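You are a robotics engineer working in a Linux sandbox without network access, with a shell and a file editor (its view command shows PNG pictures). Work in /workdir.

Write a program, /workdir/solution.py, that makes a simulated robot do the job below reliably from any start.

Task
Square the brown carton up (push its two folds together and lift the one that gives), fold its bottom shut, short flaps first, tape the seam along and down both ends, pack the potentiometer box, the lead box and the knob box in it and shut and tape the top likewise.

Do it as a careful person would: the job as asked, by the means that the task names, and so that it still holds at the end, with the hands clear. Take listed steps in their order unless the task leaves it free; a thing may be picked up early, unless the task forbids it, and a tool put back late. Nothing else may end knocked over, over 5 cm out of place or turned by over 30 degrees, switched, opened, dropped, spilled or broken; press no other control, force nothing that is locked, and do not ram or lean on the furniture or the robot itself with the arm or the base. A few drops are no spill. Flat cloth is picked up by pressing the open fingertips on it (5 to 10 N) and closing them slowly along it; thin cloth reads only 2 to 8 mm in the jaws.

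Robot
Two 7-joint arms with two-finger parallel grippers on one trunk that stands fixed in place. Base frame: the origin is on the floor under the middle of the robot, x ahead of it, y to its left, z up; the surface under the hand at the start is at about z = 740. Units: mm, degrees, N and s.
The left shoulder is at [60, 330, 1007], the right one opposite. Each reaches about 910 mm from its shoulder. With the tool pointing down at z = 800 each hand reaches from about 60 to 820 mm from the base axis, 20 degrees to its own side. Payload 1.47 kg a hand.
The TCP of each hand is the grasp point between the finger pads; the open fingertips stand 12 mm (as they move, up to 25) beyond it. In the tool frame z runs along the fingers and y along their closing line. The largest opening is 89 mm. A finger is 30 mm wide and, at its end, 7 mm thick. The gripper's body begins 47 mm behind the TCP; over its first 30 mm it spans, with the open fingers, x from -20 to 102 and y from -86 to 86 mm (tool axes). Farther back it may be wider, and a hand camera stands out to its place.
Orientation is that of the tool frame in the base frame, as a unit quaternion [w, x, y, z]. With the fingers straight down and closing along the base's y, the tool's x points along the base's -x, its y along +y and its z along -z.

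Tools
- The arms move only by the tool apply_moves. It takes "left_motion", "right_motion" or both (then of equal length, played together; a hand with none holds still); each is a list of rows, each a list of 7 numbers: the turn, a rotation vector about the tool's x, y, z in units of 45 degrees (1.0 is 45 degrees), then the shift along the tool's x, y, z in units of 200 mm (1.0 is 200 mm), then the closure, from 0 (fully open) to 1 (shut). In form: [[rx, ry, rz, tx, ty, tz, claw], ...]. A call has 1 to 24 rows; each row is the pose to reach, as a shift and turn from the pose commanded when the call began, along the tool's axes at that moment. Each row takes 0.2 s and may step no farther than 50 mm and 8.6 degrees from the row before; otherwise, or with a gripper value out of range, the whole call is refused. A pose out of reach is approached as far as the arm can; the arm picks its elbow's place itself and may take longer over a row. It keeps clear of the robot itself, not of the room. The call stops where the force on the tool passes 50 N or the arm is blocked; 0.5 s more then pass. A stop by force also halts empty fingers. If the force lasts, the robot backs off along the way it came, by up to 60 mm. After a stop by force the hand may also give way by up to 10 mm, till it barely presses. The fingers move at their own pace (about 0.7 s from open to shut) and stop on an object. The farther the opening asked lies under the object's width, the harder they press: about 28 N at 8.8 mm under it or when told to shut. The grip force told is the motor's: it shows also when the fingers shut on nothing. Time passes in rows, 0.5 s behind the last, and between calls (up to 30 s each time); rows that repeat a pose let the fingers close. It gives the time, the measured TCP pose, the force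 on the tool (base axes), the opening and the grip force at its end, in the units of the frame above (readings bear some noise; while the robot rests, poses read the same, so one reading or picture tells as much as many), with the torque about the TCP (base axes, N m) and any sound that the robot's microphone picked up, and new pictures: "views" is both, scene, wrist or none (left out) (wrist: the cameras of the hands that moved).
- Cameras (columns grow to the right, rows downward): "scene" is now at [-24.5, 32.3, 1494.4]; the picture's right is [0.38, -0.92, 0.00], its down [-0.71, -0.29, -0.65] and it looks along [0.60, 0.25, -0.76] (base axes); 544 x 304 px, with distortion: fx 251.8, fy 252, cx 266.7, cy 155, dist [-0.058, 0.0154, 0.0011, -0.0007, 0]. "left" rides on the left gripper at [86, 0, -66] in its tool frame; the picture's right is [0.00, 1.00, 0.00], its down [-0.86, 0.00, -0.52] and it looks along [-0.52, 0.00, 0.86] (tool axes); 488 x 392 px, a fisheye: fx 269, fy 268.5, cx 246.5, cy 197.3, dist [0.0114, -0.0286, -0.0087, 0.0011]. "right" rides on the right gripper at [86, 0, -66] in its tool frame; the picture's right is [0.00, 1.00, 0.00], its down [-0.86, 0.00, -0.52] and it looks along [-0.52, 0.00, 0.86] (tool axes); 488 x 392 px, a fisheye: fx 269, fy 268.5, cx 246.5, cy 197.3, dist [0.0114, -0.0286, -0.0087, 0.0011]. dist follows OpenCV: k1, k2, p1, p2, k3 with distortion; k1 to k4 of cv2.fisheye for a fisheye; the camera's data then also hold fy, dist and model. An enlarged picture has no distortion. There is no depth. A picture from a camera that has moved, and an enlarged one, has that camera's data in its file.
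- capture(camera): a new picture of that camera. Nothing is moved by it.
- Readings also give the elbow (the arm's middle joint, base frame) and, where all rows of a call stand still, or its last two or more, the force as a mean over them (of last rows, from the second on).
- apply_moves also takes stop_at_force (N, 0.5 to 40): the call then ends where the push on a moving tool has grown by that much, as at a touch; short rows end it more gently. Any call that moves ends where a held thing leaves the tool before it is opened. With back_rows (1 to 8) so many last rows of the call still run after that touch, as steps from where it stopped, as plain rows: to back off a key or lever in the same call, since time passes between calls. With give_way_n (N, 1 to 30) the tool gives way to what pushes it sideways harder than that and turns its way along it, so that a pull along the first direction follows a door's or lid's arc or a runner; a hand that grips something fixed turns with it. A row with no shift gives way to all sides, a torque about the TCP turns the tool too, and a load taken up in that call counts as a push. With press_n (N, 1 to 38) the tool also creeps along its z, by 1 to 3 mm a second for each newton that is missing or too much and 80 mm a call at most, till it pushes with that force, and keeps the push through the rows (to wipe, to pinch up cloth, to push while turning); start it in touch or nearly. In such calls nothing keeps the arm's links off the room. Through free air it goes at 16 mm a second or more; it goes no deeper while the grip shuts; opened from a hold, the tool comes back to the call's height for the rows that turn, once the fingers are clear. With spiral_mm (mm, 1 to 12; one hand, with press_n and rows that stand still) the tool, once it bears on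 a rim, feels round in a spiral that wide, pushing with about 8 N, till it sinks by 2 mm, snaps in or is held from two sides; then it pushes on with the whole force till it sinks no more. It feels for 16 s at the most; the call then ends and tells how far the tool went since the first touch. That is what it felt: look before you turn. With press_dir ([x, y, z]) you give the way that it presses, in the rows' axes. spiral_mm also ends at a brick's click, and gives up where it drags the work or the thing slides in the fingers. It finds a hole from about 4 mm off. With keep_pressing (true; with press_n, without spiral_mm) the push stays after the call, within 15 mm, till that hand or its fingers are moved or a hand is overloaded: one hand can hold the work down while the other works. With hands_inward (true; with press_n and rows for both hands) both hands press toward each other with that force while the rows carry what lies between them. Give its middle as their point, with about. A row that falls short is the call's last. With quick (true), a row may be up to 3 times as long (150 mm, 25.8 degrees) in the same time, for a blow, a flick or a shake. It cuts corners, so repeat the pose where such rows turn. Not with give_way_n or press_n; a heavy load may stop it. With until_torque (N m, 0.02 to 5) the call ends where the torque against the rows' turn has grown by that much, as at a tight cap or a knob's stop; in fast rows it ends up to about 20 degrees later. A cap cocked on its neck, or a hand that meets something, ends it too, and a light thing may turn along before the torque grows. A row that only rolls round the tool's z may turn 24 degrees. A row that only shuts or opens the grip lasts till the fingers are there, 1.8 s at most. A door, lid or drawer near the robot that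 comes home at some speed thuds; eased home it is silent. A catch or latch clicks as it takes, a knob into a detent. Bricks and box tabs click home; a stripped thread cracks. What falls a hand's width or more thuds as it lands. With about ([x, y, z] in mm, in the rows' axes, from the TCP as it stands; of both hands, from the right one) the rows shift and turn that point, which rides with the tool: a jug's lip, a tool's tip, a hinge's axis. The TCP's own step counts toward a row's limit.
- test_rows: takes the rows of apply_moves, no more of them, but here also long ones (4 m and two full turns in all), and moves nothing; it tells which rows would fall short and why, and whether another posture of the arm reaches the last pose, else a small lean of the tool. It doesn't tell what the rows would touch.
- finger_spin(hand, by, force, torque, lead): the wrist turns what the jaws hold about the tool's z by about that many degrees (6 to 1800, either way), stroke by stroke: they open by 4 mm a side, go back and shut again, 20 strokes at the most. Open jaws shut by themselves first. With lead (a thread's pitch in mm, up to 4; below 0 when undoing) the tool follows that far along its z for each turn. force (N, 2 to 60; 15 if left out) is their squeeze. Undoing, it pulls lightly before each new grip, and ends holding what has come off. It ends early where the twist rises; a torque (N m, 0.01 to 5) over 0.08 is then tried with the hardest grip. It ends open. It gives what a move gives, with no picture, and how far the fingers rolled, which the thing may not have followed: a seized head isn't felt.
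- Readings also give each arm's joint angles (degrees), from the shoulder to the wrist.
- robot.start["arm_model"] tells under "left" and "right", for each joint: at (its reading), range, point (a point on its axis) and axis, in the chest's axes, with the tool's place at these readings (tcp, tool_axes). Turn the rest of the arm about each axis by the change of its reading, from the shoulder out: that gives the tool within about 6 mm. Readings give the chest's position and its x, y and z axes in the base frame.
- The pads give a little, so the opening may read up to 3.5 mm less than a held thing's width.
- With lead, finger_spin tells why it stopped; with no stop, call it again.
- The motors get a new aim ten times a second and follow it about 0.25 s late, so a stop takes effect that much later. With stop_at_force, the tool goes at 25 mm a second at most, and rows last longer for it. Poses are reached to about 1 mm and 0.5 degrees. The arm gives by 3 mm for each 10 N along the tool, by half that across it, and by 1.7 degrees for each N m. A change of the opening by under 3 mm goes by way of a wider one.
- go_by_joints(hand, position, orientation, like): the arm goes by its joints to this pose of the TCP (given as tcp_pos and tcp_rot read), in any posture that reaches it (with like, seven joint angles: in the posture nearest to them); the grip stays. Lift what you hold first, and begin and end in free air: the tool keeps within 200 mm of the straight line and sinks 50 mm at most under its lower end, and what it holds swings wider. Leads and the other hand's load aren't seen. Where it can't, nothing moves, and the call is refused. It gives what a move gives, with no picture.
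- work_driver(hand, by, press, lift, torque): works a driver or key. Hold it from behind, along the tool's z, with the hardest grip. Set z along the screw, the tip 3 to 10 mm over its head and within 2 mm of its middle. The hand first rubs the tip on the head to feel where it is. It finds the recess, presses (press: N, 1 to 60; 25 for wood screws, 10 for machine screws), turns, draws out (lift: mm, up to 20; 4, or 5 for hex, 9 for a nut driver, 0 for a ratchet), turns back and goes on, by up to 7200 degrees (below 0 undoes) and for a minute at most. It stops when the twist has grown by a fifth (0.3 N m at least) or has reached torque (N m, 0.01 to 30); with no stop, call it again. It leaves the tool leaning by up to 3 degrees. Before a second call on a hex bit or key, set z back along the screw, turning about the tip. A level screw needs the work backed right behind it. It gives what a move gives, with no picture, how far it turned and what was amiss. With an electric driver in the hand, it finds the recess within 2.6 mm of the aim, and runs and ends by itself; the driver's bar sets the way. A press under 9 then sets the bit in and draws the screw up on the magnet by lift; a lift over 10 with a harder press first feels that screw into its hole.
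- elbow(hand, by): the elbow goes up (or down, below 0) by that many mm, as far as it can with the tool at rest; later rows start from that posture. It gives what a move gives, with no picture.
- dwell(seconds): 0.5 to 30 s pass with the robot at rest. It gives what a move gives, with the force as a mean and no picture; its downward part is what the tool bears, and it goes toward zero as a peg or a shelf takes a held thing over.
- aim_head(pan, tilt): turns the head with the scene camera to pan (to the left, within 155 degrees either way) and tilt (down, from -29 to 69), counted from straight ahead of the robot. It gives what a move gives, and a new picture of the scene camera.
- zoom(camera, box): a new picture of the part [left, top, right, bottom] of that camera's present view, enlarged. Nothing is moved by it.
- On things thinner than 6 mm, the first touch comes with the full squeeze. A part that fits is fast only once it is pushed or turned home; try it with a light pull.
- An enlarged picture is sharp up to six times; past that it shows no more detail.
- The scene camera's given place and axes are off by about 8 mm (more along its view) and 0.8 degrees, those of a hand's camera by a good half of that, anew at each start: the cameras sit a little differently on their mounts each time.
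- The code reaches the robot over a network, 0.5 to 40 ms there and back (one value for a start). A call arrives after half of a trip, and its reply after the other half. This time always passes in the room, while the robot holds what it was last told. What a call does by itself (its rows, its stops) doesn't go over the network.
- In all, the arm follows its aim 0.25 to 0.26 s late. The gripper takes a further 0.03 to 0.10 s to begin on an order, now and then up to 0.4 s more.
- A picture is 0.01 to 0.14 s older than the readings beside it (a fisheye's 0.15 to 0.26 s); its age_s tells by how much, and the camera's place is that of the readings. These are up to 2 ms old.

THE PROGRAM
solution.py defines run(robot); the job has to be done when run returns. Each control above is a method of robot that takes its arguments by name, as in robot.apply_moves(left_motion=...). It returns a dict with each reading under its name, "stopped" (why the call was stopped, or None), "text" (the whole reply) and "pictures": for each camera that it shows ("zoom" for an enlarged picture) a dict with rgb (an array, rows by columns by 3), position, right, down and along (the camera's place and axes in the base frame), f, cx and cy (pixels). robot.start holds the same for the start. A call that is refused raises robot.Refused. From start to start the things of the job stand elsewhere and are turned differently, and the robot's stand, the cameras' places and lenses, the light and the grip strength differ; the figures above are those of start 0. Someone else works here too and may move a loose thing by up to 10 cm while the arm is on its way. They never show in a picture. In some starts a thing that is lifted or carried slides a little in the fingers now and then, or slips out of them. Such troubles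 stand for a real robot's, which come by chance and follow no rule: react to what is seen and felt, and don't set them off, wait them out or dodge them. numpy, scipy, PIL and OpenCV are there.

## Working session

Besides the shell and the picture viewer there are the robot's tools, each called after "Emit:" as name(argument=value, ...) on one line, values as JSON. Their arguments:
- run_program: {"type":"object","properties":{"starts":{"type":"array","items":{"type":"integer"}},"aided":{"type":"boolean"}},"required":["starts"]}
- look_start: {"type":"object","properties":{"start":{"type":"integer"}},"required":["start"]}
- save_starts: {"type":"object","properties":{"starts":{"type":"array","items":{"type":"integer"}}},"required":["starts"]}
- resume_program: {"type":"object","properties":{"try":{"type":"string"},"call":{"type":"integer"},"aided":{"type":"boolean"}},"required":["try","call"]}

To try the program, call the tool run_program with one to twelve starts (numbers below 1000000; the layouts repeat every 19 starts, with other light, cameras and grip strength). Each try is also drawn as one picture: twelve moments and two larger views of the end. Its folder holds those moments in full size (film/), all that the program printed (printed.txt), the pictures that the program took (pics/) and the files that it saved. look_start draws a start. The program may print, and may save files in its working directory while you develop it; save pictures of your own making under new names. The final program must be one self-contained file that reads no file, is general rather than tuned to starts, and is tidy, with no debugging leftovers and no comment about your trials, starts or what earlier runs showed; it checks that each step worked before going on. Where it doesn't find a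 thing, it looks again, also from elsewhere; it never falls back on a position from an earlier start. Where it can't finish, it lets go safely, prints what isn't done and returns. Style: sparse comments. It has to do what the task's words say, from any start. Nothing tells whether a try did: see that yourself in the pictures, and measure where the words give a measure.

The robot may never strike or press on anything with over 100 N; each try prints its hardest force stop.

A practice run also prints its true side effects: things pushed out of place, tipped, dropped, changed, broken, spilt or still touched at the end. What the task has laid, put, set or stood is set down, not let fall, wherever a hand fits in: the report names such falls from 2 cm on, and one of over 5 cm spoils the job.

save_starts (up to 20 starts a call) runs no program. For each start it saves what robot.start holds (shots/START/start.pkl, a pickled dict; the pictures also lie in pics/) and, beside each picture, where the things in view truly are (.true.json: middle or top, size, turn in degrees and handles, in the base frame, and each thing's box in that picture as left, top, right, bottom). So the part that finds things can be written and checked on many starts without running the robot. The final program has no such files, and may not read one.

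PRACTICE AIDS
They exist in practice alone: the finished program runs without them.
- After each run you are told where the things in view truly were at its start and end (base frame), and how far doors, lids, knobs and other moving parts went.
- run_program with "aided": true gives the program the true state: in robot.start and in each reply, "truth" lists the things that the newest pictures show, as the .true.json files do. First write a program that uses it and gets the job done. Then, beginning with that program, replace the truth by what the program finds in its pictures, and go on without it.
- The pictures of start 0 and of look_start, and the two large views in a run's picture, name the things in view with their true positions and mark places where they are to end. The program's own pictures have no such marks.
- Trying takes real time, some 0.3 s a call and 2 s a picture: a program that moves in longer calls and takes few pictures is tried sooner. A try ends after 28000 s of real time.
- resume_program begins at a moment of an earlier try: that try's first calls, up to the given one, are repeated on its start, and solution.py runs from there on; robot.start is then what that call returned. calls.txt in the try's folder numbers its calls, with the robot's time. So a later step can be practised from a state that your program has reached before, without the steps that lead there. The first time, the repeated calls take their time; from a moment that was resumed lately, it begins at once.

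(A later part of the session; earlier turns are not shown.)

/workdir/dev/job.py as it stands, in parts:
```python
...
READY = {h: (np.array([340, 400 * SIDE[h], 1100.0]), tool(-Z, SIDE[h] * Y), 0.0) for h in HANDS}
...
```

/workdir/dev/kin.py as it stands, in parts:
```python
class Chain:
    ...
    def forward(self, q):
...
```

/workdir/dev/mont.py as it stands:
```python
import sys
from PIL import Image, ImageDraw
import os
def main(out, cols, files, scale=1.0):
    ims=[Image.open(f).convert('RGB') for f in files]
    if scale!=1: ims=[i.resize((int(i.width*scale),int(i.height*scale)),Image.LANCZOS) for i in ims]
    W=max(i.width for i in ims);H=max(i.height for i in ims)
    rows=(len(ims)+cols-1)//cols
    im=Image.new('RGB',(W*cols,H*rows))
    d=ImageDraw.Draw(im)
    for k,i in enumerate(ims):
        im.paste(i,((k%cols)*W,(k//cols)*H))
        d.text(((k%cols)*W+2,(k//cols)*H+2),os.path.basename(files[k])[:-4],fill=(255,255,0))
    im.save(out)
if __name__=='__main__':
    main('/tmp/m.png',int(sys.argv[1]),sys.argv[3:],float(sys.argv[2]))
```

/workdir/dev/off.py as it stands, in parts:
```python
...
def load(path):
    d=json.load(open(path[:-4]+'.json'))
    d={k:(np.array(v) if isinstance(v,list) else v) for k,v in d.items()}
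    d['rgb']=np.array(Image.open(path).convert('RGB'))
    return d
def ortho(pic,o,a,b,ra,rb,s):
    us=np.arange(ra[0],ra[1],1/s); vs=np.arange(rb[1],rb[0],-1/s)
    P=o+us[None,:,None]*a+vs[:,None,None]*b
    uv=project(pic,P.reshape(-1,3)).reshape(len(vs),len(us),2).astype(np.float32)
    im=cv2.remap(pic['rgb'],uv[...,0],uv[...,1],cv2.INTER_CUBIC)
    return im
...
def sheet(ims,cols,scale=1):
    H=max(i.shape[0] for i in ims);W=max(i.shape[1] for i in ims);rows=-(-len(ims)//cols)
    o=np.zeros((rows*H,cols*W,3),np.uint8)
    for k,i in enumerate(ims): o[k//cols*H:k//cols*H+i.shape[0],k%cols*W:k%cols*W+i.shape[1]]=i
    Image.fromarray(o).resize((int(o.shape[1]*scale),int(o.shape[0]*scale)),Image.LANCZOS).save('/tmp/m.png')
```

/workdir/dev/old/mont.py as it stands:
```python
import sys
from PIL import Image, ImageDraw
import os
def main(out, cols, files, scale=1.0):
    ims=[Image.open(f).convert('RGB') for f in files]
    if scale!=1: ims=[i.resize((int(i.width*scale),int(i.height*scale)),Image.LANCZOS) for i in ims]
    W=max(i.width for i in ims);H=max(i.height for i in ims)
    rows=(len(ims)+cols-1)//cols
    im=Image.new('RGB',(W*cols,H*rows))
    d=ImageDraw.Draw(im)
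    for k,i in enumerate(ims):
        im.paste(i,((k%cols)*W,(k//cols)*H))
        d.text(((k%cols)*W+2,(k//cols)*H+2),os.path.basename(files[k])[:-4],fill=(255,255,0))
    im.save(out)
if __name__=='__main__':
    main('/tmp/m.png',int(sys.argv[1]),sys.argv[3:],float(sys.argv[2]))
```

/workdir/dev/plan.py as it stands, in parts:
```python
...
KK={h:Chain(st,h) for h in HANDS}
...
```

```bash
cd /workdir/dev; cat old/job.py; cat old/exp_square.py; cat dbg.py | head -90; cat /workdir/runs/041_start0/printed.txt | cut -c1-260 | tail -60
```

```text
def side_grip(point, n, d, width=60, lean=26):
    """Pose that lays the edges of both fingertips on a wall with outward normal n, coming along d."""
    c, s = math.cos(math.radians(lean)), math.sin(math.radians(lean))
    R = tool(c * d - s * n, n)
    return point - R @ [-15, 0, tip(width)], R, closure(width)


def glide(A, K, goals):
    """Takes hands to (position, axes, joints) along paths that are straight in their joints."""
    for _ in range(12):
        paths, far = {}, 0
        for h, (p, R, seed) in goals.items():
            q0 = A.joints(h)
            q1, miss = K[h].inverse(p, R, np.array(seed, float), rest=np.array(seed, float))
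            if miss > 3:
                raise Failed(f"the {h} hand can't reach {np.round(p)}")
            paths[h] = q0, q1
            far = max(far, np.abs(q1 - q0).max())
        A.sync(*goals)
        if far < 25:
            break
        n = math.ceil(far / 7)
        A.move(**{h: [K[h].forward(q0 + (q1 - q0) * k / n)[:2] for k in range(1, min(n, 10) + 1)] for h, (q0, q1) in paths.items()})
        print("glide", [A.joints(h).round() for h in goals])
        if n <= 10:
            A.sync(*goals)
            break
    return A.move(**{h: [g[:2]] for h, g in goals.items()})


def carry(A, K, c, n, half, d, path, width=60):
    """Squeezes the carton between two walls and takes it through (centre, turn) waypoints."""
    sides = {"left": n, "right": -n}
    def grips(gap, centre=c, Q=np.eye(3), back=0):
        return {h: [side_grip(centre + Q @ (m * (half + gap) - d * back), Q @ m, Q @ d, width)] for h, m in sides.items()}
    up = grips(30, c + 150 * Z)
    r = A.move(**up); print(A.joints("left"), A.joints("right"))
    A.sync()
    r = A.move(**grips(25))
    A.sync()
    r = A.move(**grips(2), mm=5)
    gap = 2
    for _ in range(6):
        gap -= 2
        r = A.move(**{h: g * 3 for h, g in grips(gap).items()})
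        if (A.force("left") - A.force("right")) @ n / 2 > 9:
            break
    for centre, Q in path:
        pass
    ways = [grips(gap, centre, Q) for centre, Q in path]
    for i in range(0, len(ways), 4):
        r = A.move(**{h: [w[h][0] for w in ways[i:i + 4]] for h in HANDS}, mm=20)
    print(A.joints("left"), A.joints("right"))
    show(A, "held")
    r = A.move(**grips(25, centre, Q), mm=8)
    r = A.move(**grips(35, centre + 150 * Z, Q))
    snap(A, "free")


def flap_touch(hinge, n, angle, r, R, off=0.0):
    """Pose of a shut hand whose tip bears on the outside of a flap that is folded in by angle."""
    a = math.radians(angle)
    e, m = math.cos(a) * Z - math.sin(a) * n, math.sin(a) * Z + math.cos(a) * n
    return hinge + r * e + (off + 1.75 + np.abs(m @ R) @ [15, 7, 0]) * m - tip(0) * R[:, 2], R, 1.0


def leaning(side, out, along=np.zeros(3)):
    """Fingers down with the camera towards side, the hand leaning that way by out degrees."""
    return tool(-Z - math.tan(math.radians(out)) * side - along, side)


def on_tips(point, R, width):
    """Pose with the middle between the fingertips over point and their lowest edge at its height."""
    return point + (np.abs(R[2]) @ [15, width / 2 + 7, 0]) * Z - tip(width) * R[:, 2], R, closure(width)


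def fold_flaps(A, c, u):
    """c: the walls' middle, u: along the seam, away from the robot."""
    v = np.cross(Z, u)
    ends, sides = {"left": u, "right": -u}, {"left": v, "right": -v}

    def short(h, a, off=0.0, up=0.0):
        return flap_touch(c + 112 * ends[h] + (47 + up) * Z, ends[h], a, np.interp(a, [0, 90], [64, 50]),
                          leaning(sides[h], 12, 0.1 * ends[h]), off)

    def long(h, a, off=0.0, up=0.0):
        return flap_touch(c + 77 * sides[h] + (51 + up) * Z, sides[h], a, np.interp(a, [0, 60, 90], [68, 52, 46]),
                          leaning(sides[h], 27), off)

    def edge(h, up):
        R = leaning(sides[h], 27)
        return c + 77 * sides[h] + (127 + up) * Z - tip(0) * R[:, 2], R, 1.0

    def arc(flap, h, a, b):
        return [flap(h, t) for t in np.linspace(a, b, 1 + math.ceil(abs(b - a) / 8))]

    def go(tag, **kw):
        r = A.move(push=True, **kw)
        show(A, tag, r); snap(A)
        if r["stopped"]:
            raise Failed(tag)

    A.move(**{h: [short(h, 0, 20, 50)] for h in HANDS})
    A.sync()
    go("short", **{h: [short(h, 0, 15)] + arc(short, h, 0, 128) + [short(h, 128)] * 2 for h in HANDS})
    R = leaning(v, 10)
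    hold = c + 25 * v + 47 * Z
    go("up", left=[short("left", 128, 0, 75), short("left", 128, 0, 130), on_tips(hold + 100 * Z, R, 89)],
       right=[short("right", 128, 0, 75), short("right", 128, 0, 130), edge("right", 50)])
    A.sync()
    go("hold", left=[on_tips(hold + 45 * Z, R, 89)] + [on_tips(hold - 14 * Z, R, 89)] * 2, right=[edge("right", 25)], mm=15)

    def buckle(h, meanwhile):
        A.sync(h)
        A.move(**{h: [edge(h, 14)]})
        r = A.move(**{h: [edge(h, -12)]}, stop_at_force=5, mm=4)
        show(A, "touch", r); print(A.pos(h) - edge(h, 0)[0]); snap(A)
        p, R = A.cmd[h]
        def at(a, press):
            e = math.cos(math.radians(a)) * Z - math.sin(math.radians(a)) * sides[h]
            return p + (76 - press) * e - 76 * Z, R
        go("in", **{h: [at(a, np.interp(a, [0, 20, 65], [5, 5, 0])) for a in range(0, 66, 5)]}, stop_at_force=25)
        meanwhile()
        go("in2", **{h: [at(a, 0) for a in (70, 75, 80, 85, 90, 90, 90)]}, stop_at_force=25)
        go("out", **{h: [at(a, 0) for a in (80, 70, 60, 50, 40)] + [(at(40, -30)[0] + 30 * Z,)]})

    buckle("right", lambda: A.move(left=[on_tips(hold + 105 * Z, R, 89), edge("left", 30)], push=True))
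    A.move(right=[(A.cmd["right"][0] - 150 * v + 30 * Z,)])
    buckle("left", lambda: None)


GRIP = tool(X - Z, X)
GRIP = np.array([-55 - 141.8, 34.5, 0]) - 6 * GRIP[:, 2], GRIP


def gun_hand(roller, axes):
    return roller + axes @ GRIP[0], axes @ GRIP[1]


def gun_in_hand(A, h="right"):
    g = truth(A).get("red tape gun")
    if not g:
        return print("gun unseen")
    p, R = A.pose(h)
    c, k = R.T @ (np.array(g["centre"]) - p), R.T @ (np.array(g["handles"][0]) - p)
    print("gun in tool: centre", c.round(1), "handle", k.round(1), "angle %.1f" % math.degrees(math.atan2((c - k)[0], (c - k)[2])), "tilt", g["tilt"])


def true_box(A):
    T = truth(A)
    a, b = (np.array(T[n]["centre"]) for n in ("brown carton", "brown carton back wall"))
    u = turn(Z, T["brown carton"]["yaw"]) @ X
    return (a + b) / 2, u * np.sign(u[0])


def pick_gun(A, K, G, yaw):
    Rg = turn(Z, yaw)
    p, R = gun_hand(G + Rg @ np.array([141.8, -51.5, 0]), Rg)
    q, e = posture(K["right"], p + 120 * Z, R, [-16, 27, 0, 160, -20, -50, 0]); print(q.round(), e)
    by_joints(A, "right", p + 120 * Z, R, q); print(A.joints("right"))
    A.move(right=[(p + 40 * Z, R, closure(60))]); A.sync("right")
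    r = A.move(right=[(p, R)], mm=15); show(A, "down", r)
    r = A.move(right=[(p, R, 1)] * 2); show(A, "grip", r)
    r = A.move(right=[(p + 30 * Z,)], mm=10)


GUN_WAY = [(np.array([470, -330, 850.]), tool(X - 0.7 * Z, X)), (np.array([470, -330, 1080.]), tool(-Z, X)), (np.array([500, -300, 1080.]), tool(-Z, -Y))]


def upend_gun(A, K):
    A.move(right=[(A.cmd["right"][0] + 40 * Z,)] + GUN_WAY, mm=30, deg=6); print(A.joints("right")); A.call("capture", camera="right"); gun_in_hand(A)


def hold_flaps(A, c, u):
    v = np.cross(Z, u)
    R = tool(-Z + math.tan(math.radians(35)) * u, u)
    def at(a, press=0.0):
        r, a = 54, math.radians(a)
        return on_tips(c - 60 * u + (51 + r * math.cos(a) + 2 - press) * Z, R, 2 * (77 - r * math.sin(a)))
    p, _, w = at(47)
    A.move(left=[(p + 80 * Z, R, w), (p + 25 * Z,)]); A.sync("left")
    r = A.move(left=[(p + 12 * Z, R)] + [at(a) for a in (47, 52, 58, 65, 75, 90)] + [at(90, 5)] * 3, mm=8, stop_at_force=25, push=True)
    show(A, "held", r); snap(A); print(A.joints("left"))


def yaw_carry(A, K, c, n, half, end, by):
    path = [(c + 12 * Z, np.eye(3))]
    for t in np.linspace(0, 1, 7)[1:]:
        path.append((c + (end - c) * t + 12 * Z, turn(Z, by * t)))
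    path += [(end + 5 * Z, turn(Z, by)), (end, turn(Z, by))]
    carry(A, K, c, n, half, -Z, path)


def run(robot):
    A = Arms(robot)
    K = {h: Chain(robot.start, h) for h in HANDS}
    A.call("aim_head", pan=0, tilt=52)
    xl, yl, yr = 468, 197.5, -172
    RL, RR = turn(X, -4) @ tool(-Z, Y), turn(X, -6) @ tool(-Z, -Y)
    corner = np.array([-15., 0, 12])
    cl = np.array([xl, yl + 4, 743.])
    pl = cl - RL @ corner
    pr = np.array([xl, yr - 6, 741.5]) - RR @ corner
    for h, p, R, seed in (("left", pl, RL, [0, 10, 0, 110, 0, 60, 90]), ("right", pr, RR, [20, 10, 0, 110, 0, 60, 110])):
        q, e = posture(K[h], p + 150 * Z, R, seed)
        r = by_joints(A, h, p + 150 * Z, R, q)
    r = A.move(left=[(pl + 15 * Z, RL)], right=[(pr + 15 * Z, RR)])
    r = A.move(left=[(pl,)], right=[(pr,)], mm=4)
    p0 = pr + 10 * Y
    r = A.move(right=[(p0 + 8 * Y,), (p0 + 8 * Y + 20 * Z,), (p0 + 32 * Y + 20 * Z,), (p0 + 12 * Y + 30 * Z,)], mm=4)
    show(A, "pop", r); snap(A)
    hinge = np.array([xl, cl[1] - 221, 743])
    def fold(al, extra=0):
        a = math.radians(al)
        return hinge + (150 - extra) * (-math.cos(a) * Y + math.sin(a) * Z)
    als = np.linspace(20, 75, 12)
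    Ls = [turn(X, -4 - 10 * (a - 20) / 55) @ tool(-Z, Y) for a in als]
    r = A.move(right=[(fold(a, 6) - 9 * Z - RR @ corner,) for a in als], left=[(cl + (a - 20) / 55 * 6 * Z - R @ corner, R) for a, R in zip(als, Ls)])
    show(A, "75", r); snap(A)
    r = A.move(right=[(fold(a, 0) - 9 * Z - RR @ corner,) for a in (65, 55, 45, 40)] + [(fold(40) - 30 * Y + 40 * Z,)])
    show(A, "off", r); snap(A, "REST")
    RH = turn(X, 15) @ tool(-Z, X)
    w = 60
    hook = np.array([0, w / 2, tip(w)])
    def hk(al, down=8, y=0):
        return fold(al) - down * Z + y * Y - RH @ hook
    RL = turn(X, -25) @ tool(-Z, Y)
    pl = cl + 25 * Z - 10 * Y - RL @ corner
    r = A.move(right=[(hk(20, -60, -10), RH, closure(w)), (hk(20, 9, -8),)])
    als = np.linspace(20, 88, 15)
    Ls = [turn(X, -np.interp(a, [50, 88], [14, 25])) @ tool(-Z, Y) for a in als]
    r = A.move(right=[(hk(a, 8, np.interp(a, [20, 30, 60], [8, 10, 3])),) for a in als], left=[(cl + np.interp(a, [50, 88], [6, 20]) * Z - R @ corner, R) for a, R in zip(als, Ls)])
    show(A, "88", r); snap(A)
    r = A.move(right=[(hk(88, 17),)], mm=3)
    show(A, "press", r); snap(A)
    r = A.move(left=[(pl + 40 * Y + 40 * Z,), (pl + 130 * Y + 200 * Z,)]); show(A, "left off"); snap(A)
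    for peak in (135, 145, 155):
        r = A.move(right=[(hk(a, 19),) for a in np.linspace(90, peak, 12)], push=True)
        show(A, "peak", r); snap(A)
        r = A.move(right=[(hk(a, 12),) for a in np.linspace(peak, 90, 8)] + [(hk(85, 4),), (hk(70, 0),), (hk(55, -4),), (hk(55, -40),)], push=True); snap(A, "REST")
        r = A.move(right=[(hk(55, 0),), (hk(70, 2),), (hk(85, 4),), (hk(88, 17),)], mm=8); snap(A, "again")


def show(A, tag, r=None):
    s = tag + " t=%.1f" % A.now["clock"]
    for h in HANDS:
        p, R = A.pose(h)
        s += " | %s p=%s e=%s/%.1f F=%s w=%.1f" % (h[0], np.round(p, 1).tolist(), np.round(p - A.cmd[h][0], 1).tolist(),
            np.linalg.norm(rotvec(R.T @ A.cmd[h][1])), A.force(h).tolist(), A.width(h))
    if r is not None and r.get("stopped"):
        s += " STOP " + str(r["stopped"])
    print(s)


def truth(A, *names):
    t = A.now.get("truth")
    if isinstance(t, dict):
        t = t.get("things", t)
    return {x["name"]: x for x in t}


def cam_pose(target, along, dist, xhint):
    """Tool pose whose camera looks along `along` at target from dist."""
    a = unit(along)
    up = unit(np.asarray(xhint, float) - a * np.dot(xhint, a))
    z = 0.856 * a + 0.517 * up
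    x = -0.517 * a + 0.856 * up
    R = tool(z, x)
    cam = np.asarray(target, float) - a * dist
    return cam - R @ np.array([86., 0, -66]), R


def zoom_on(A, cam, P, half):
    pic = A.call("capture", camera=cam)["pictures"][cam]
    u, v = project(pic, P)[0]
    H, W = pic["rgb"].shape[:2]
    box = [max(0, u - half), max(0, v - half), min(W, u + half), min(H, v + half)]
    return A.call("zoom", camera=cam, box=[int(b) for b in box])["pictures"]["zoom"]


def by_joints(A, h, p, R, like=None):
    kw = {} if like is None else {"like": [float(v) for v in like]}
    r = A.call("go_by_joints", hand=h, position=[float(v) for v in p], orientation=to_quat(R), **kw)
    A.cmd[h] = (np.array(p, float), R)
    return r


def extra(r):
    return [l for l in r["text"].split("\n") if not l.startswith(("left_", "right_", "chest", "head", "clock")) and "joints allow" not in l]


def parts(A, tag=""):
    T = truth(A)
    s = tag
    for n, t in sorted(T.items()):
        if "now" in t:
            s += " %s=%.0f" % ("".join(w[0] for w in n.split()[2:]).replace("bb", "Bb").replace("bt", "Bt"), t["now"])
    c = T.get("brown carton")
    if c:
        s += " carton %s yaw %s tilt %s z %s" % (c["centre"], c["yaw"], c["tilt"], c["foot_top_z"])
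    print(s)


def snap(A, tag="", cam="scene"):
    A.call("capture", camera=cam)
    parts(A, tag)


def posture(K, p, R, seed):
    return K.inverse(p, R, np.array(seed, float), rest=np.array(seed, float))


def look(A, K, h, t, along, dist, xh, half, seeds=None):
    p, R = cam_pose(t, along, dist, xh)
    best = None
    for s in seeds or ([0, 10, 0, 110, 0, 60, 0], [30, 10, 0, 110, 0, 60, 120], [30, 10, 0, 110, 0, 60, -120], [40, 0, 0, 130, 60, 60, 0], [40, 0, 0, 130, -60, 60, 0], [-30, 0, 0, 130, 60, 60, 0]):
        q, e = posture(K[h], p + 80 * Z, R, s)
        if best is None or e < best[1] - 1:
            best = q, e
    A.move(**{h: [(A.cmd[h][0] * [1, 1, 0] + max(A.cmd[h][0][2], 950) * Z,)]})
    by_joints(A, h, p + 80 * Z, R, best[0])
    r = A.move(**{h: [(p,), (p,), (p,)]})
    show(A, "look", r)
    return zoom_on(A, h, t, half)
== survey: call 0 t=0
cameras [-0.2, 0.2, 0.6, 0.8, 2.0, 0.5, 0.1, 0.0, 0.1, -3.1, -1.6, 2.6, 0.0, 0.0, 0.0, 0.0, 0.0, 0.0] [0.00]
flat carton [533.7, 25.6, 14.6] [0.76]
tape gun [521.8, -253.6, 25.6] true [521.0, -255.0, 769.0] 25.0 [0.61]
place [520.0, 10.0] [0.61]
== square: call 21 t=18
flat carton [533.7, 25.7, 14.6] [0.83]
slide to [443.7, 49.7, 0.0] [0.83]
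  pressed t=25 l e[1, -1, 2] F[-1.8, 1.5, 5.1] w60 r e[0, -2, 2] F[-2.4, -2.8, 9.6] w61
  slid t=29 l e[1, -1, 2] F[0.8, -0.2, 3.8] w61 r e[2, -1, 2] F[3.6, -1.4, 7.0] w61
flat carton [452.3, 48.6, -0.7] lw=2 [0.82]
unmoved? 0.84 [-0.3, -0.0, 0.1] [0.84]
  pushed t=43 l e[0, 3, 1] F[-1.0, 6.9, 0.3] w70 r e[1, -5, -1] F[-0.8, -7.7, 1.8] w70
  popped t=47 l e[0, 5, 1] F[-0.1, 10.4, 0.2] w70 r e[0, -5, -4] F[0.2, -8.2, -1.8] w70
  75 t=50 l e[0, -1, 1] F[-0.5, 1.9, -1.3] w70 r e[2, 0, -2] F[-0.2, -1.3, 1.2] w70
opened carton [446.8, 123.3, -1.3, 22.4] lw=25 [0.79]
  88 t=66 l e[-2, -1, -1] F[0.7, 2.2, -1.8] w70 r e[-2, -3, 2] F[-0.3, -2.8, 1.4] w60
  press t=69 l e[-2, -2, -2] F[0.0, 0.0, -0.3] w70 r e[-1, 0, 5] F[-1.7, -1.9, 5.7] w61
  peak t=74 l e[-1, -3, -1] F[0.0, 0.2, -0.9] w70 r e[0, -2, 6] F[0.4, -1.6, 4.4] w61
opened carton [449.7, 60.0, -0.4, 78.2] true [450.  44. 817.] front [450.  60.] yaw -91.0 bw=102 lw=78 [0.88]
  press t=91 l e[0, 0, 0] F[-0.6, -0.5, 0.1] w89 r e[-1, 2, 5] F[-1.8, -0.8, 4.7] w61
  peak t=96 l e[0, 0, 0] F[0.2, -0.1, 0.3] w89 r e[1, -2, 6] F[0.2, -2.2, 4.5] w61
opened carton [453.0, 79.3, -0.2, 83.2] true [454.   69.5 818. ] front [454.  78.] yaw -90.0 bw=97 lw=83 [0.86]
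== stand_up: call 66 t=104
FAILED ['File "solution.py", line 750, in tip_over', 'File "solution.py", line 725, in carry', 'File "solution.py", line 149, in hover', 'File "solution.py", line 146, in move'] <run_path>.Failed: a move was stopped: stopped in row 11 (left hand): the arm was 
  failed t=108 l e[0, 0, 0] F[-0.8, -1.2, 1.0] w60 r e[0, 0, 0] F[0.6, -1.5, 1.2] w60
[ 42.9 -38.5 -31.8 165.9  62.3   0.3  25. ] [ 39.8 -14.9 -12.5 164.9  -7.1 -19.9 113.8]
```

```bash
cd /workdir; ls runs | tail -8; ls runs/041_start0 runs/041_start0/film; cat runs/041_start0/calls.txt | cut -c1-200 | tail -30
```

```text
039_start4
039_start5
039_start6
039_start7
039_start8
039_start9
040_start0
041_start0
runs/041_start0:
calls.txt
film
film.png
fit_018.png
fit_020.png
fit_022.png
fit_031.png
fit_034.png
fit_042.png
fit_044.png
fit_045.png
fit_046.png
fit_047.png
fit_048.png
fit_051.png
fit_060.png
fit_066.png
pics
printed.txt
solution.py
state_square.txt
state_stand_up.txt
state_survey.txt

runs/041_start0/film:
00_0s.png
01_8s.png
02_16s.png
03_18s.png
04_24s.png
05_34s.png
06_47s.png
07_55s.png
08_67s.png
09_91s.png
10_104s.png
11_107s.png
39 51.2 s apply_moves
40 52.4 s apply_moves
41 55.2 s apply_moves
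42 55.2 s zoom
43 55.3 s capture
44 55.3 s zoom
45 55.4 s zoom
46 55.4 s zoom
47 55.4 s zoom
48 55.5 s zoom
49 55.5 s capture
50 55.5 s capture
51 55.6 s zoom
52 59.9 s apply_moves
53 61.8 s apply_moves
54 65.5 s apply_moves
55 66.8 s apply_moves
56 68.8 s apply_moves
57 74.1 s apply_moves
58 78.8 s apply_moves
59 82.7 s apply_moves
60 82.7 s zoom
61 86.8 s apply_moves
62 90.8 s apply_moves
63 96.1 s apply_moves
64 100.8 s apply_moves
65 104.0 s apply_moves
66 104.0 s zoom
67 107.5 s apply_moves
68 107.5 s capture
```

View /workdir/runs/041_start0/film.png

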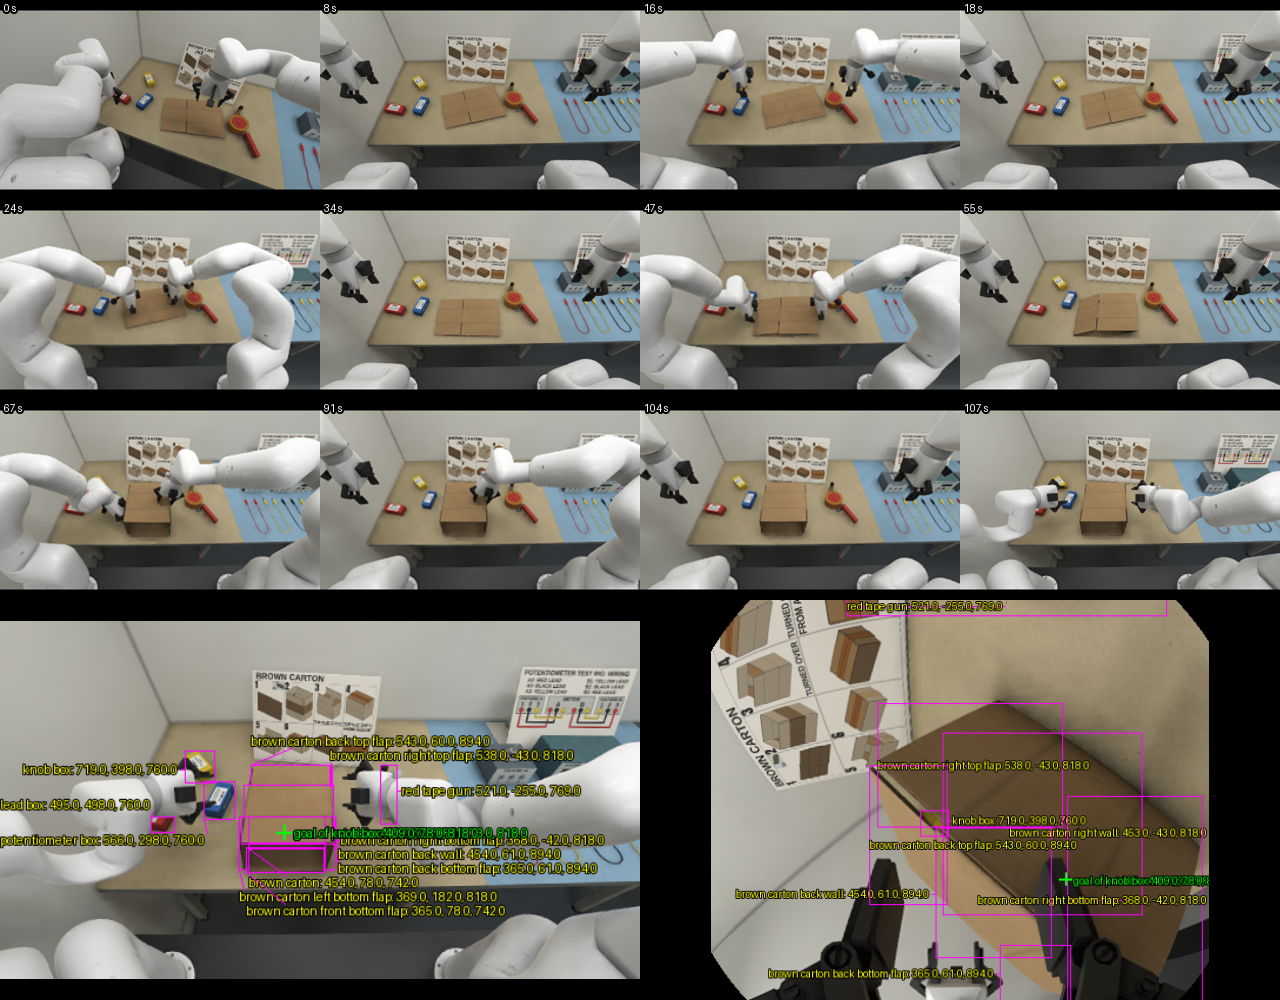

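```bash
cd /workdir; cat > /tmp/a.py <<'E'
exec(open('/workdir/dev/plan.py').read())
exec(open('/workdir/dev/job.py').read())
np.set_printoptions(precision=0,suppress=True,linewidth=150)
q=np.array([ 42.9,-38.5,-31.8,165.9,62.3,0.3,25.])
p,R,pts,ax=KK['left'].forward(q); print(p,R[:,2]*100); print(pts)
q=np.array([ 39.8,-14.9,-12.5,164.9,-7.1,-19.9,113.8])
p,R,pts,ax=KK['right'].forward(q); print(p,R[:,2]*100); print(pts)
E
python3 /tmp/a.py; grep -n "stopped in row 11" -r runs/041_start0 | cut -c1-400 | head; python3 - <<'E'
import json,glob
for s in range(19):
    f=glob.glob(f'/workdir/shots/{s}/pics/*scene.true.json')
    if not f: continue
    t=json.load(open(f[0]))
    t=t.get('things',t) if isinstance(t,dict) else t
    d={x['name']:x for x in t}
    print(s,*[(n.split()[0][:4],[round(v) for v in d[n]['centre'][:2]],d[n].get('yaw')) for n in ('brown carton','potentiometer box','lead box','knob box','red tape gun') if n in d])
E
```

```text
[451. 263. 950.] [ 65. -43. -63.]
[[  60.  330. 1007.]
 [  60.  330. 1007.]
 [ -74.  454. 1236.]
 [ -29.  451. 1264.]
 [ 248.  307. 1103.]
 [ 248.  307. 1103.]
 [ 354.  327. 1044.]]
[ 448. -100.  943.] [ 64.  42. -65.]
[[  60. -330. 1007.]
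 [  60. -330. 1007.]
 [   2. -378. 1290.]
 [  47. -355. 1303.]
 [ 250. -232. 1044.]
 [ 250. -232. 1044.]
 [ 352. -164. 1040.]]
runs/041_start0/printed.txt:25:FAILED ['File "solution.py", line 750, in tip_over', 'File "solution.py", line 725, in carry', 'File "solution.py", line 149, in hover', 'File "solution.py", line 146, in move'] <run_path>.Failed: a move was stopped: stopped in row 11 (left hand): the arm was blocked (forearm on something outside); the commanded pose is now the measured one
0 ('brow', [515, 99], -76.0) ('pote', [518, 340], -14.0) ('lead', [495, 498], 79.0) ('knob', [719, 398], -140.0) ('red', [521, -255], 25.0)
1 ('pote', [474, 269], -62.0) ('lead', [701, 204], -17.0) ('knob', [679, 357], -95.0) ('red', [547, -374], 10.0)
2 ('brow', [488, 153], -86.0) ('pote', [382, 337], 104.0) ('lead', [595, 304], -1.0) ('knob', [603, 405], 16.0)
3 ('brow', [418, 37], -90.0) ('pote', [280, 212], 80.0) ('lead', [473, 255], 47.0) ('knob', [639, 287], -114.0) ('red', [447, -374], 10.0)
4 ('brow', [427, 153], -94.0) ('pote', [356, 445], -150.0) ('lead', [499, 401], 47.0) ('knob', [619, 473], -107.0) ('red', [509, -178], -2.0)
5 ('pote', [399, 385], -99.0) ('lead', [393, 209], 16.0) ('knob', [561, 241], -44.0) ('red', [487, -413], 10.0)
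6 ('brow', [475, 9], -77.0) ('pote', [450, 393], 82.0) ('lead', [447, 210], 81.0) ('knob', [641, 286], 20.0)
7 ('brow', [387, 84], -53.0) ('pote', [322, 373], 36.0) ('lead', [499, 290], 115.0) ('knob', [621, 297], -51.0)
8 ('brow', [392, 52], -72.0) ('pote', [388, 383], 42.0) ('lead', [534, 306], -93.0) ('knob', [662, 289], -143.0) ('red', [505, -340], -9.0)
9 ('brow', [593, 0], -87.0) ('pote', [491, 197], -95.0) ('lead', [598, 328], -76.0) ('knob', [718, 244], -130.0) ('red', [591, -337], 24.0)
10 ('brow', [618, 37], -90.0) ('pote', [498, 227], -33.0) ('lead', [629, 357], -179.0) ('knob', [728, 223], -123.0) ('red', [647, -374], 10.0)
11 ('pote', [377, 364], 142.0) ('lead', [531, 295], -89.0) ('knob', [639, 256], 141.0) ('red', [571, -369], 0.0)
12 ('brow', [571, 145], -91.0) ('pote', [525, 340], -23.0) ('lead', [640, 471], -4.0) ('knob', [768, 386], -93.0) ('red', [537, -296], 36.0)
13 ('brow', [524, 53], -126.0) ('pote', [292, 242], 92.0) ('lead', [411, 292], 129.0) ('knob', [561, 295], 147.0) ('red', [429, -372], 22.0)
14 ('brow', [382, 128], -98.0) ('pote', [325, 390], 173.0) ('lead', [537, 288], -113.0) ('knob', [616, 444], 120.0)
15 ('brow', [442, -21], -106.0) ('pote', [440, 246], 152.0) ('lead', [659, 374], 166.0) ('knob', [675, 253], 17.0) ('red', [527, -421], 20.0)
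16 ('brow', [554, -17], -75.0) ('pote', [438, 361], 174.0) ('lead', [489, 243], -81.0) ('knob', [660, 322], -27.0)
17 ('brow', [468, 87], -90.0) ('pote', [353, 400], 176.0) ('lead', [492, 354], 102.0) ('knob', [649, 271], 50.0) ('red', [497, -324], 10.0)
18 ('brow', [576, 62], -87.0) ('pote', [616, 397], 94.0) ('lead', [715, 262], 34.0) ('knob', [782, 390], -137.0)
```

```bash
cd /workdir; ls runs/041_start0/pics | head -50 | tr '\n' ' '; python3 dev/mont.py 2 1.4 runs/041_start0/film/03_18s.png runs/041_start0/film/11_107s.png
```

```text
000_left.json 000_left.png 000_right.json 000_right.png 000_scene.json 000_scene.png 004_scene.json 004_scene.png 005_scene.json 005_scene.png 006_left.json 006_left.png 007_right.json 007_right.png 009_zoom.json 009_zoom.png 010_zoom.json 010_zoom.png 012_zoom.json 012_zoom.png 013_zoom.json 013_zoom.png 016_left.json 016_left.png 017_right.json 017_right.png 019_scene.json 019_scene.png 020_zoom.json 020_zoom.png 021_scene.json 021_scene.png 022_zoom.json 022_zoom.png 023_scene.json 023_scene.png 024_zoom.json 024_zoom.png 025_scene.json 025_scene.png 035_zoom.json 035_zoom.png 036_scene.json 036_scene.png 038_zoom.json 038_zoom.png 049_zoom.json 049_zoom.png 050_scene.json 050_scene.png 
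```

View /tmp/m.png

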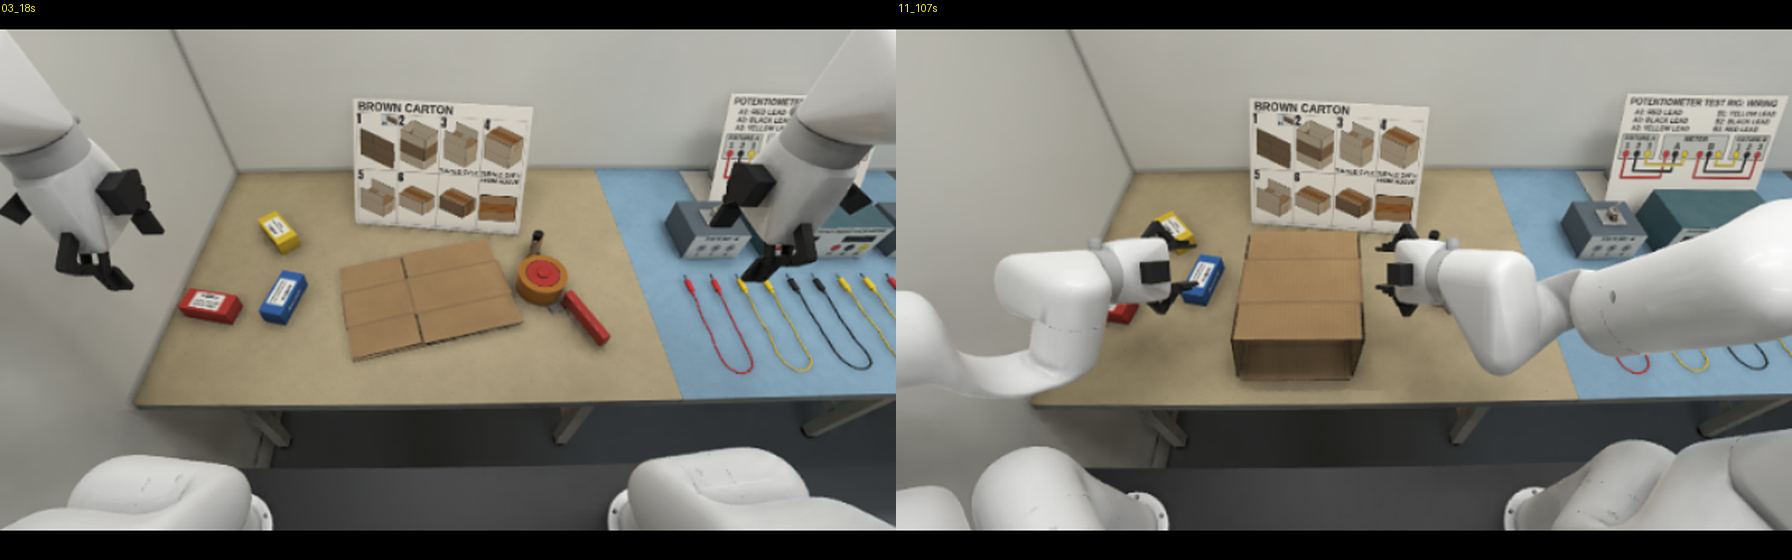

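```bash
cd /workdir; cat > /tmp/a.py <<'E'
exec(open('/workdir/dev/off.py').read())
ims=[]
for s in range(10):
    pic=load(f'/workdir/runs/039_start{s}/pics/004_scene.png')
    im=ortho(pic,np.array([0,0,740.]),-Y,X,(-800,-400),(150,1000),0.42)
    for y in (500,550,600,650,700):
        u=int((800-y)*0.42); cv2.line(im,(u,0),(u,im.shape[0]),(255,0,0) if y==600 else (0,0,255),1)
    ims.append(im)
sheet(ims,10,1)
E
python3 /tmp/a.py
```

```text
(no output)
```

View /tmp/m.png

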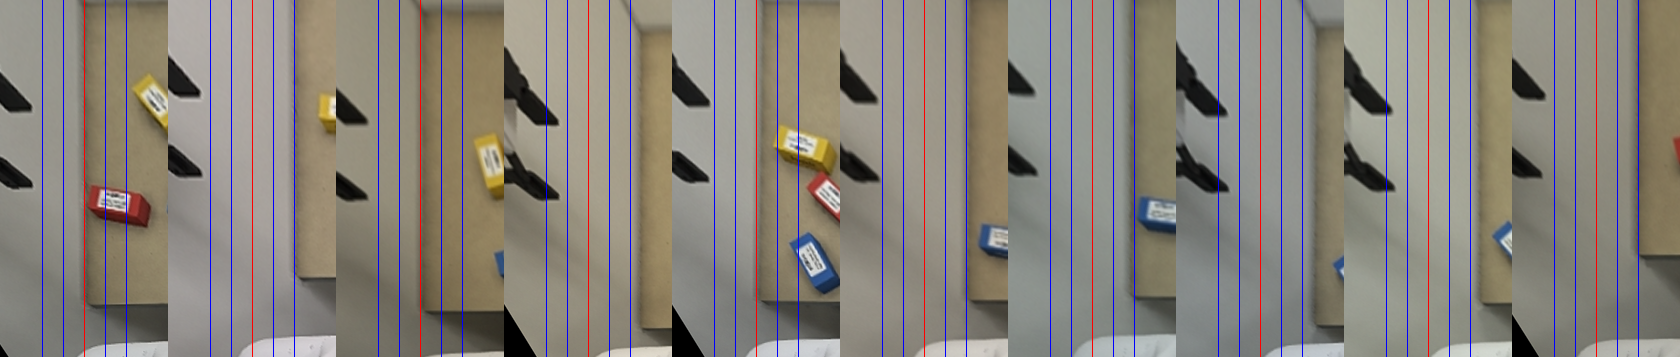

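```bash
cd /workdir; python3 dev/mont.py 2 1.5 runs/039_start3/pics/004_scene.png runs/039_start7/pics/004_scene.png; cat runs/039_start3/printed.txt | head -8 | cut -c1-300;  cat runs/039_start3/calls.txt; sed -n '/^def run/,$p' runs/039_start3/solution.py | head -30
```

```text
Traceback (most recent call last):
  File "solution.py", line 307, in run
    keep("carton", zoom("scene", full, (np.array(T["brown carton"]["centre"]) + T["brown carton back wall"]["centre"]) / 2, 240))
                                                                                ~^^^^^^^^^^^^^^^^^^^^^^^^^^
1 5.0 s go_by_joints
2 7.5 s go_by_joints
3 8.7 s aim_head
def run(robot):
    import pickle
    A = Arms(robot)
    K = {h: Chain(robot.start, h) for h in HANDS}
    out = {}
    def keep(tag, pic):
        out[tag] = dict(pic=pic, truth=truth(A), pose={h: A.pose(h) for h in HANDS}, width={h: A.width(h) for h in HANDS})
    def zoom(cam, full, P, r):
        uv = project(full, np.array(P) + r * np.array([[1, 0, 0], [0, -1, 0], [0, 1, 0], [-1, 0, 0], [0, 0, 0.5]]))
        H, W = full["rgb"].shape[:2]
        mid, half = (uv.min(0) + uv.max(0)) / 2, (uv.max(0) - uv.min(0)) / 2
        half = max(half[0] / W, half[1] / H) * np.array([W, H])
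        mid = np.clip(mid, half, [W, H] - half)
        return A.call("zoom", camera=cam, box=[int(v) for v in np.r_[mid - half, mid + half]])["pictures"]["zoom"]
    for h, s, seed in (("right", -1, [0, -30, 0, 125, 0, 90, 90]), ("left", 1, [0, -30, 0, 125, 0, 90, 90])):
        p, R = np.array([340, s * 400, 1100.]), tool(-Z, s * Y)
        by_joints(A, h, p, R, posture(K[h], p, R, seed)[0])
    full = A.call("aim_head", pan=0, tilt=52)["pictures"]["scene"]
    keep("scene", full)
    T = truth(A)
    keep("carton", zoom("scene", full, (np.array(T["brown carton"]["centre"]) + T["brown carton back wall"]["centre"]) / 2, 240))
    for n in ("potentiometer box", "lead box", "knob box"):
        keep(n, zoom("scene", full, T[n]["centre"], 100))
    keep("gun", zoom("scene", full, T["red tape gun"]["centre"], 190))
    for h in HANDS:
        keep(h, A.call("capture", camera=h)["pictures"][h])
    for k, (x, y, z) in enumerate(((420, 250, 860), (380, 75, 1000))):
        A.move(**{h: [(np.array([x, s * y, z]), tool(-s * Y - 0.9 * Z + 0.3 * X, s * Y + 0.7 * X))] * 3 for h, s in zip(HANDS, (1, -1))})
        for h in HANDS:
            keep(f"cal{k}{h}", zoom("scene", full, A.pos(h), 80))
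```

View /tmp/m.png

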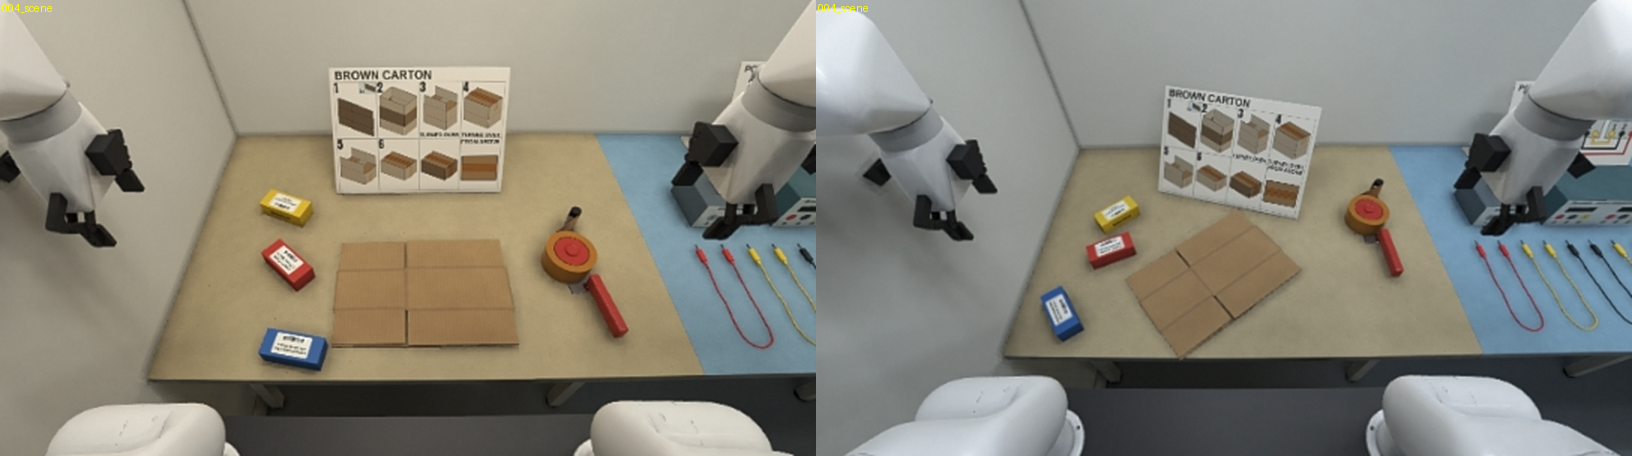

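```bash
cd /workdir
cat > solution.py <<'E'
def run(robot):
    print(robot.start["left_elbow"], robot.start["left_joint angles"], robot.start["text"][:600])
    robot.aim_head(pan=90, tilt=30)
    robot.aim_head(pan=125, tilt=25)
E
```

```text
(no output)
```

Emit:
resume_program(try="041_start0", call=67)

```text
start 0: the program ran to its end; ended at 111 s after 2 calls; force stops 0; side effects: none; picture: runs/042_start0/film.png
truly, at the start (base frame, mm): brown carton middle [515.0, 99.0, 742.0], turned -76.0 degrees; potentiometer box middle [518.0, 340.0, 760.0], turned -14.0 degrees; brown carton inside top [472.0, 89.0, 818.0], turned -76.0 degrees; lead box middle [495.0, 498.0, 760.0], turned 79.0 degrees; knob box middle [719.0, 398.0, 760.0], turned -140.0 degrees; brown carton back bottom flap middle [464.0, -67.0, 751.0], turned to 0.0 degrees (shut 90.0, open 0.0); brown carton back wall middle [551.0, -47.0, 751.0], turned to 178.0 degrees (shut 90.0, open 0.0); brown carton front bottom flap middle [429.0, 78.0, 742.0], turned to 0.0 degrees (shut 90.0, open 0.0); brown carton left bottom flap middle [425.0, 113.0, 748.0], turned to 0.0 degrees (shut 90.0, open 0.0); brown carton left wall middle [507.0, 133.0, 748.0], turned to 2.0 degrees (shut 90.0, open 0.0); brown carton back top flap middle [637.0, -26.0, 751.0], turned to 0.0 degrees (shut 90.0, open 0.0); brown carton front top flap middle [602.0, 120.0, 742.0], turned to 0.0 degrees (shut 90.0, open 0.0); red tape gun middle [521.0, -255.0, 769.0], turned 25.0 degrees; brown carton left top flap middle [590.0, 153.0, 748.0], turned to 0.0 degrees (shut 90.0, open 0.0); carton leaflet middle [835.0, -7.0, 873.0], turned -97.0 degrees
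truly, at the end (base frame, mm): brown carton middle [454.0, 78.0, 742.0], turned -90.0 degrees; potentiometer box middle [566.0, 298.0, 760.0], turned -12.0 degrees; brown carton inside top [409.0, 78.0, 818.0], turned -90.0 degrees; lead box middle [495.0, 498.0, 760.0], turned 79.0 degrees; knob box middle [719.0, 398.0, 760.0], turned -140.0 degrees; brown carton right wall middle [453.0, -43.0, 818.0], turned to 83.4 degrees (shut 90.0, open 0.0); brown carton left wall middle [454.0, 181.0, 818.0], turned to 83.4 degrees (shut 90.0, open 0.0); brown carton right bottom flap middle [368.0, -42.0, 818.0], turned to 0.0 degrees (shut 90.0, open 0.0); brown carton right top flap middle [538.0, -43.0, 818.0], turned to 0.0 degrees (shut 90.0, open 0.0); brown carton back wall middle [454.0, 61.0, 894.0], turned to 96.6 degrees (shut 90.0, open 0.0); brown carton left bottom flap middle [369.0, 182.0, 818.0], turned to 0.0 degrees (shut 90.0, open 0.0); brown carton left top flap middle [539.0, 181.0, 818.0], turned to 0.0 degrees (shut 90.0, open 0.0); brown carton back bottom flap middle [365.0, 61.0, 894.0], turned to 0.0 degrees (shut 90.0, open 0.0); brown carton back top flap middle [543.0, 60.0, 894.0], turned to 0.0 degrees (shut 90.0, open 0.0); red tape gun middle [521.0, -255.0, 769.0], turned 25.0 degrees; brown carton front bottom flap middle [365.0, 78.0, 742.0], turned to 0.1 degrees (shut 90.0, open 0.0)
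truly, parts that move: brown carton back bottom flap turns from 90 (shut) to 0 (open) degrees: 0 at the start, 0 to 0 on the way, 0 at the end; brown carton back wall turns from 90 (shut) to 0 (open) degrees: 178 at the start, 45 to 178 on the way, 96.6 at the end; brown carton front bottom flap turns from 90 (shut) to 0 (open) degrees: 0 at the start, 0 to 0.1 on the way, 0.1 at the end; brown carton left bottom flap turns from 90 (shut) to 0 (open) degrees: 0 at the start, 0 to 0 on the way, 0 at the end; brown carton left wall turns from 90 (shut) to 0 (open) degrees: 2 at the start, 2 to 135 on the way, 83.4 at the end; brown carton back top flap turns from 90 (shut) to 0 (open) degrees: 0 at the start, 0 to 0 on the way, 0 at the end; brown carton front top flap turns from 90 (shut) to 0 (open) degrees: 0 at the start, 0 to 0.4 on the way, 0.4 at the end; brown carton left top flap turns from 90 (shut) to 0 (open) degrees: 0 at the start, 0 to 0 on the way, 0 at the end
[-27.2, 449.3, 1263.2] [42.9, -38.5, -31.8, 165.9, 62.3, 0.3, 25.0] clock: 107.5
left_tcp_pos: [451.0, 262.4, 950.3]
left_tcp_rot: [0.412, 0.698, 0.573, 0.125]
left_wrist_force: [0.2, -1.4, 1.9]
left_wrist_torque: [0.09, 0.09, 0.1]
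left_width: 59.8
left_gripper_force: 0.2
left_joint angles: [42.9, -38.5, -31.8, 165.9, 62.3, 0.3, 25.0]
left_elbow: [-27.2, 449.3, 1263.2]
right_tcp_pos: [447.4, -100.6, 943.2]
right_tcp_rot: [-0.404, 0.697, -0.581, 0.12]
right_wrist_force: [0.0, -0.9, 1.3]
right_wrist_torque: [0.02, 0.08, 0.1]
right_width: 59.9
right_gripper_force: 0.0
right_joint angles: [39.8, -14.9, -12.5, 164.9, -7.1, -19.9, 113.8]
right_elbow: [49.7, -355.7,
```

```bash
cd /workdir; ls runs/042_start0/pics; python3 dev/mont.py 2 1.5 $(ls runs/042_start0/pics/*scene.png | tail -2)
```

```text
085_scene.json
085_scene.png
086_scene.json
086_scene.png
```

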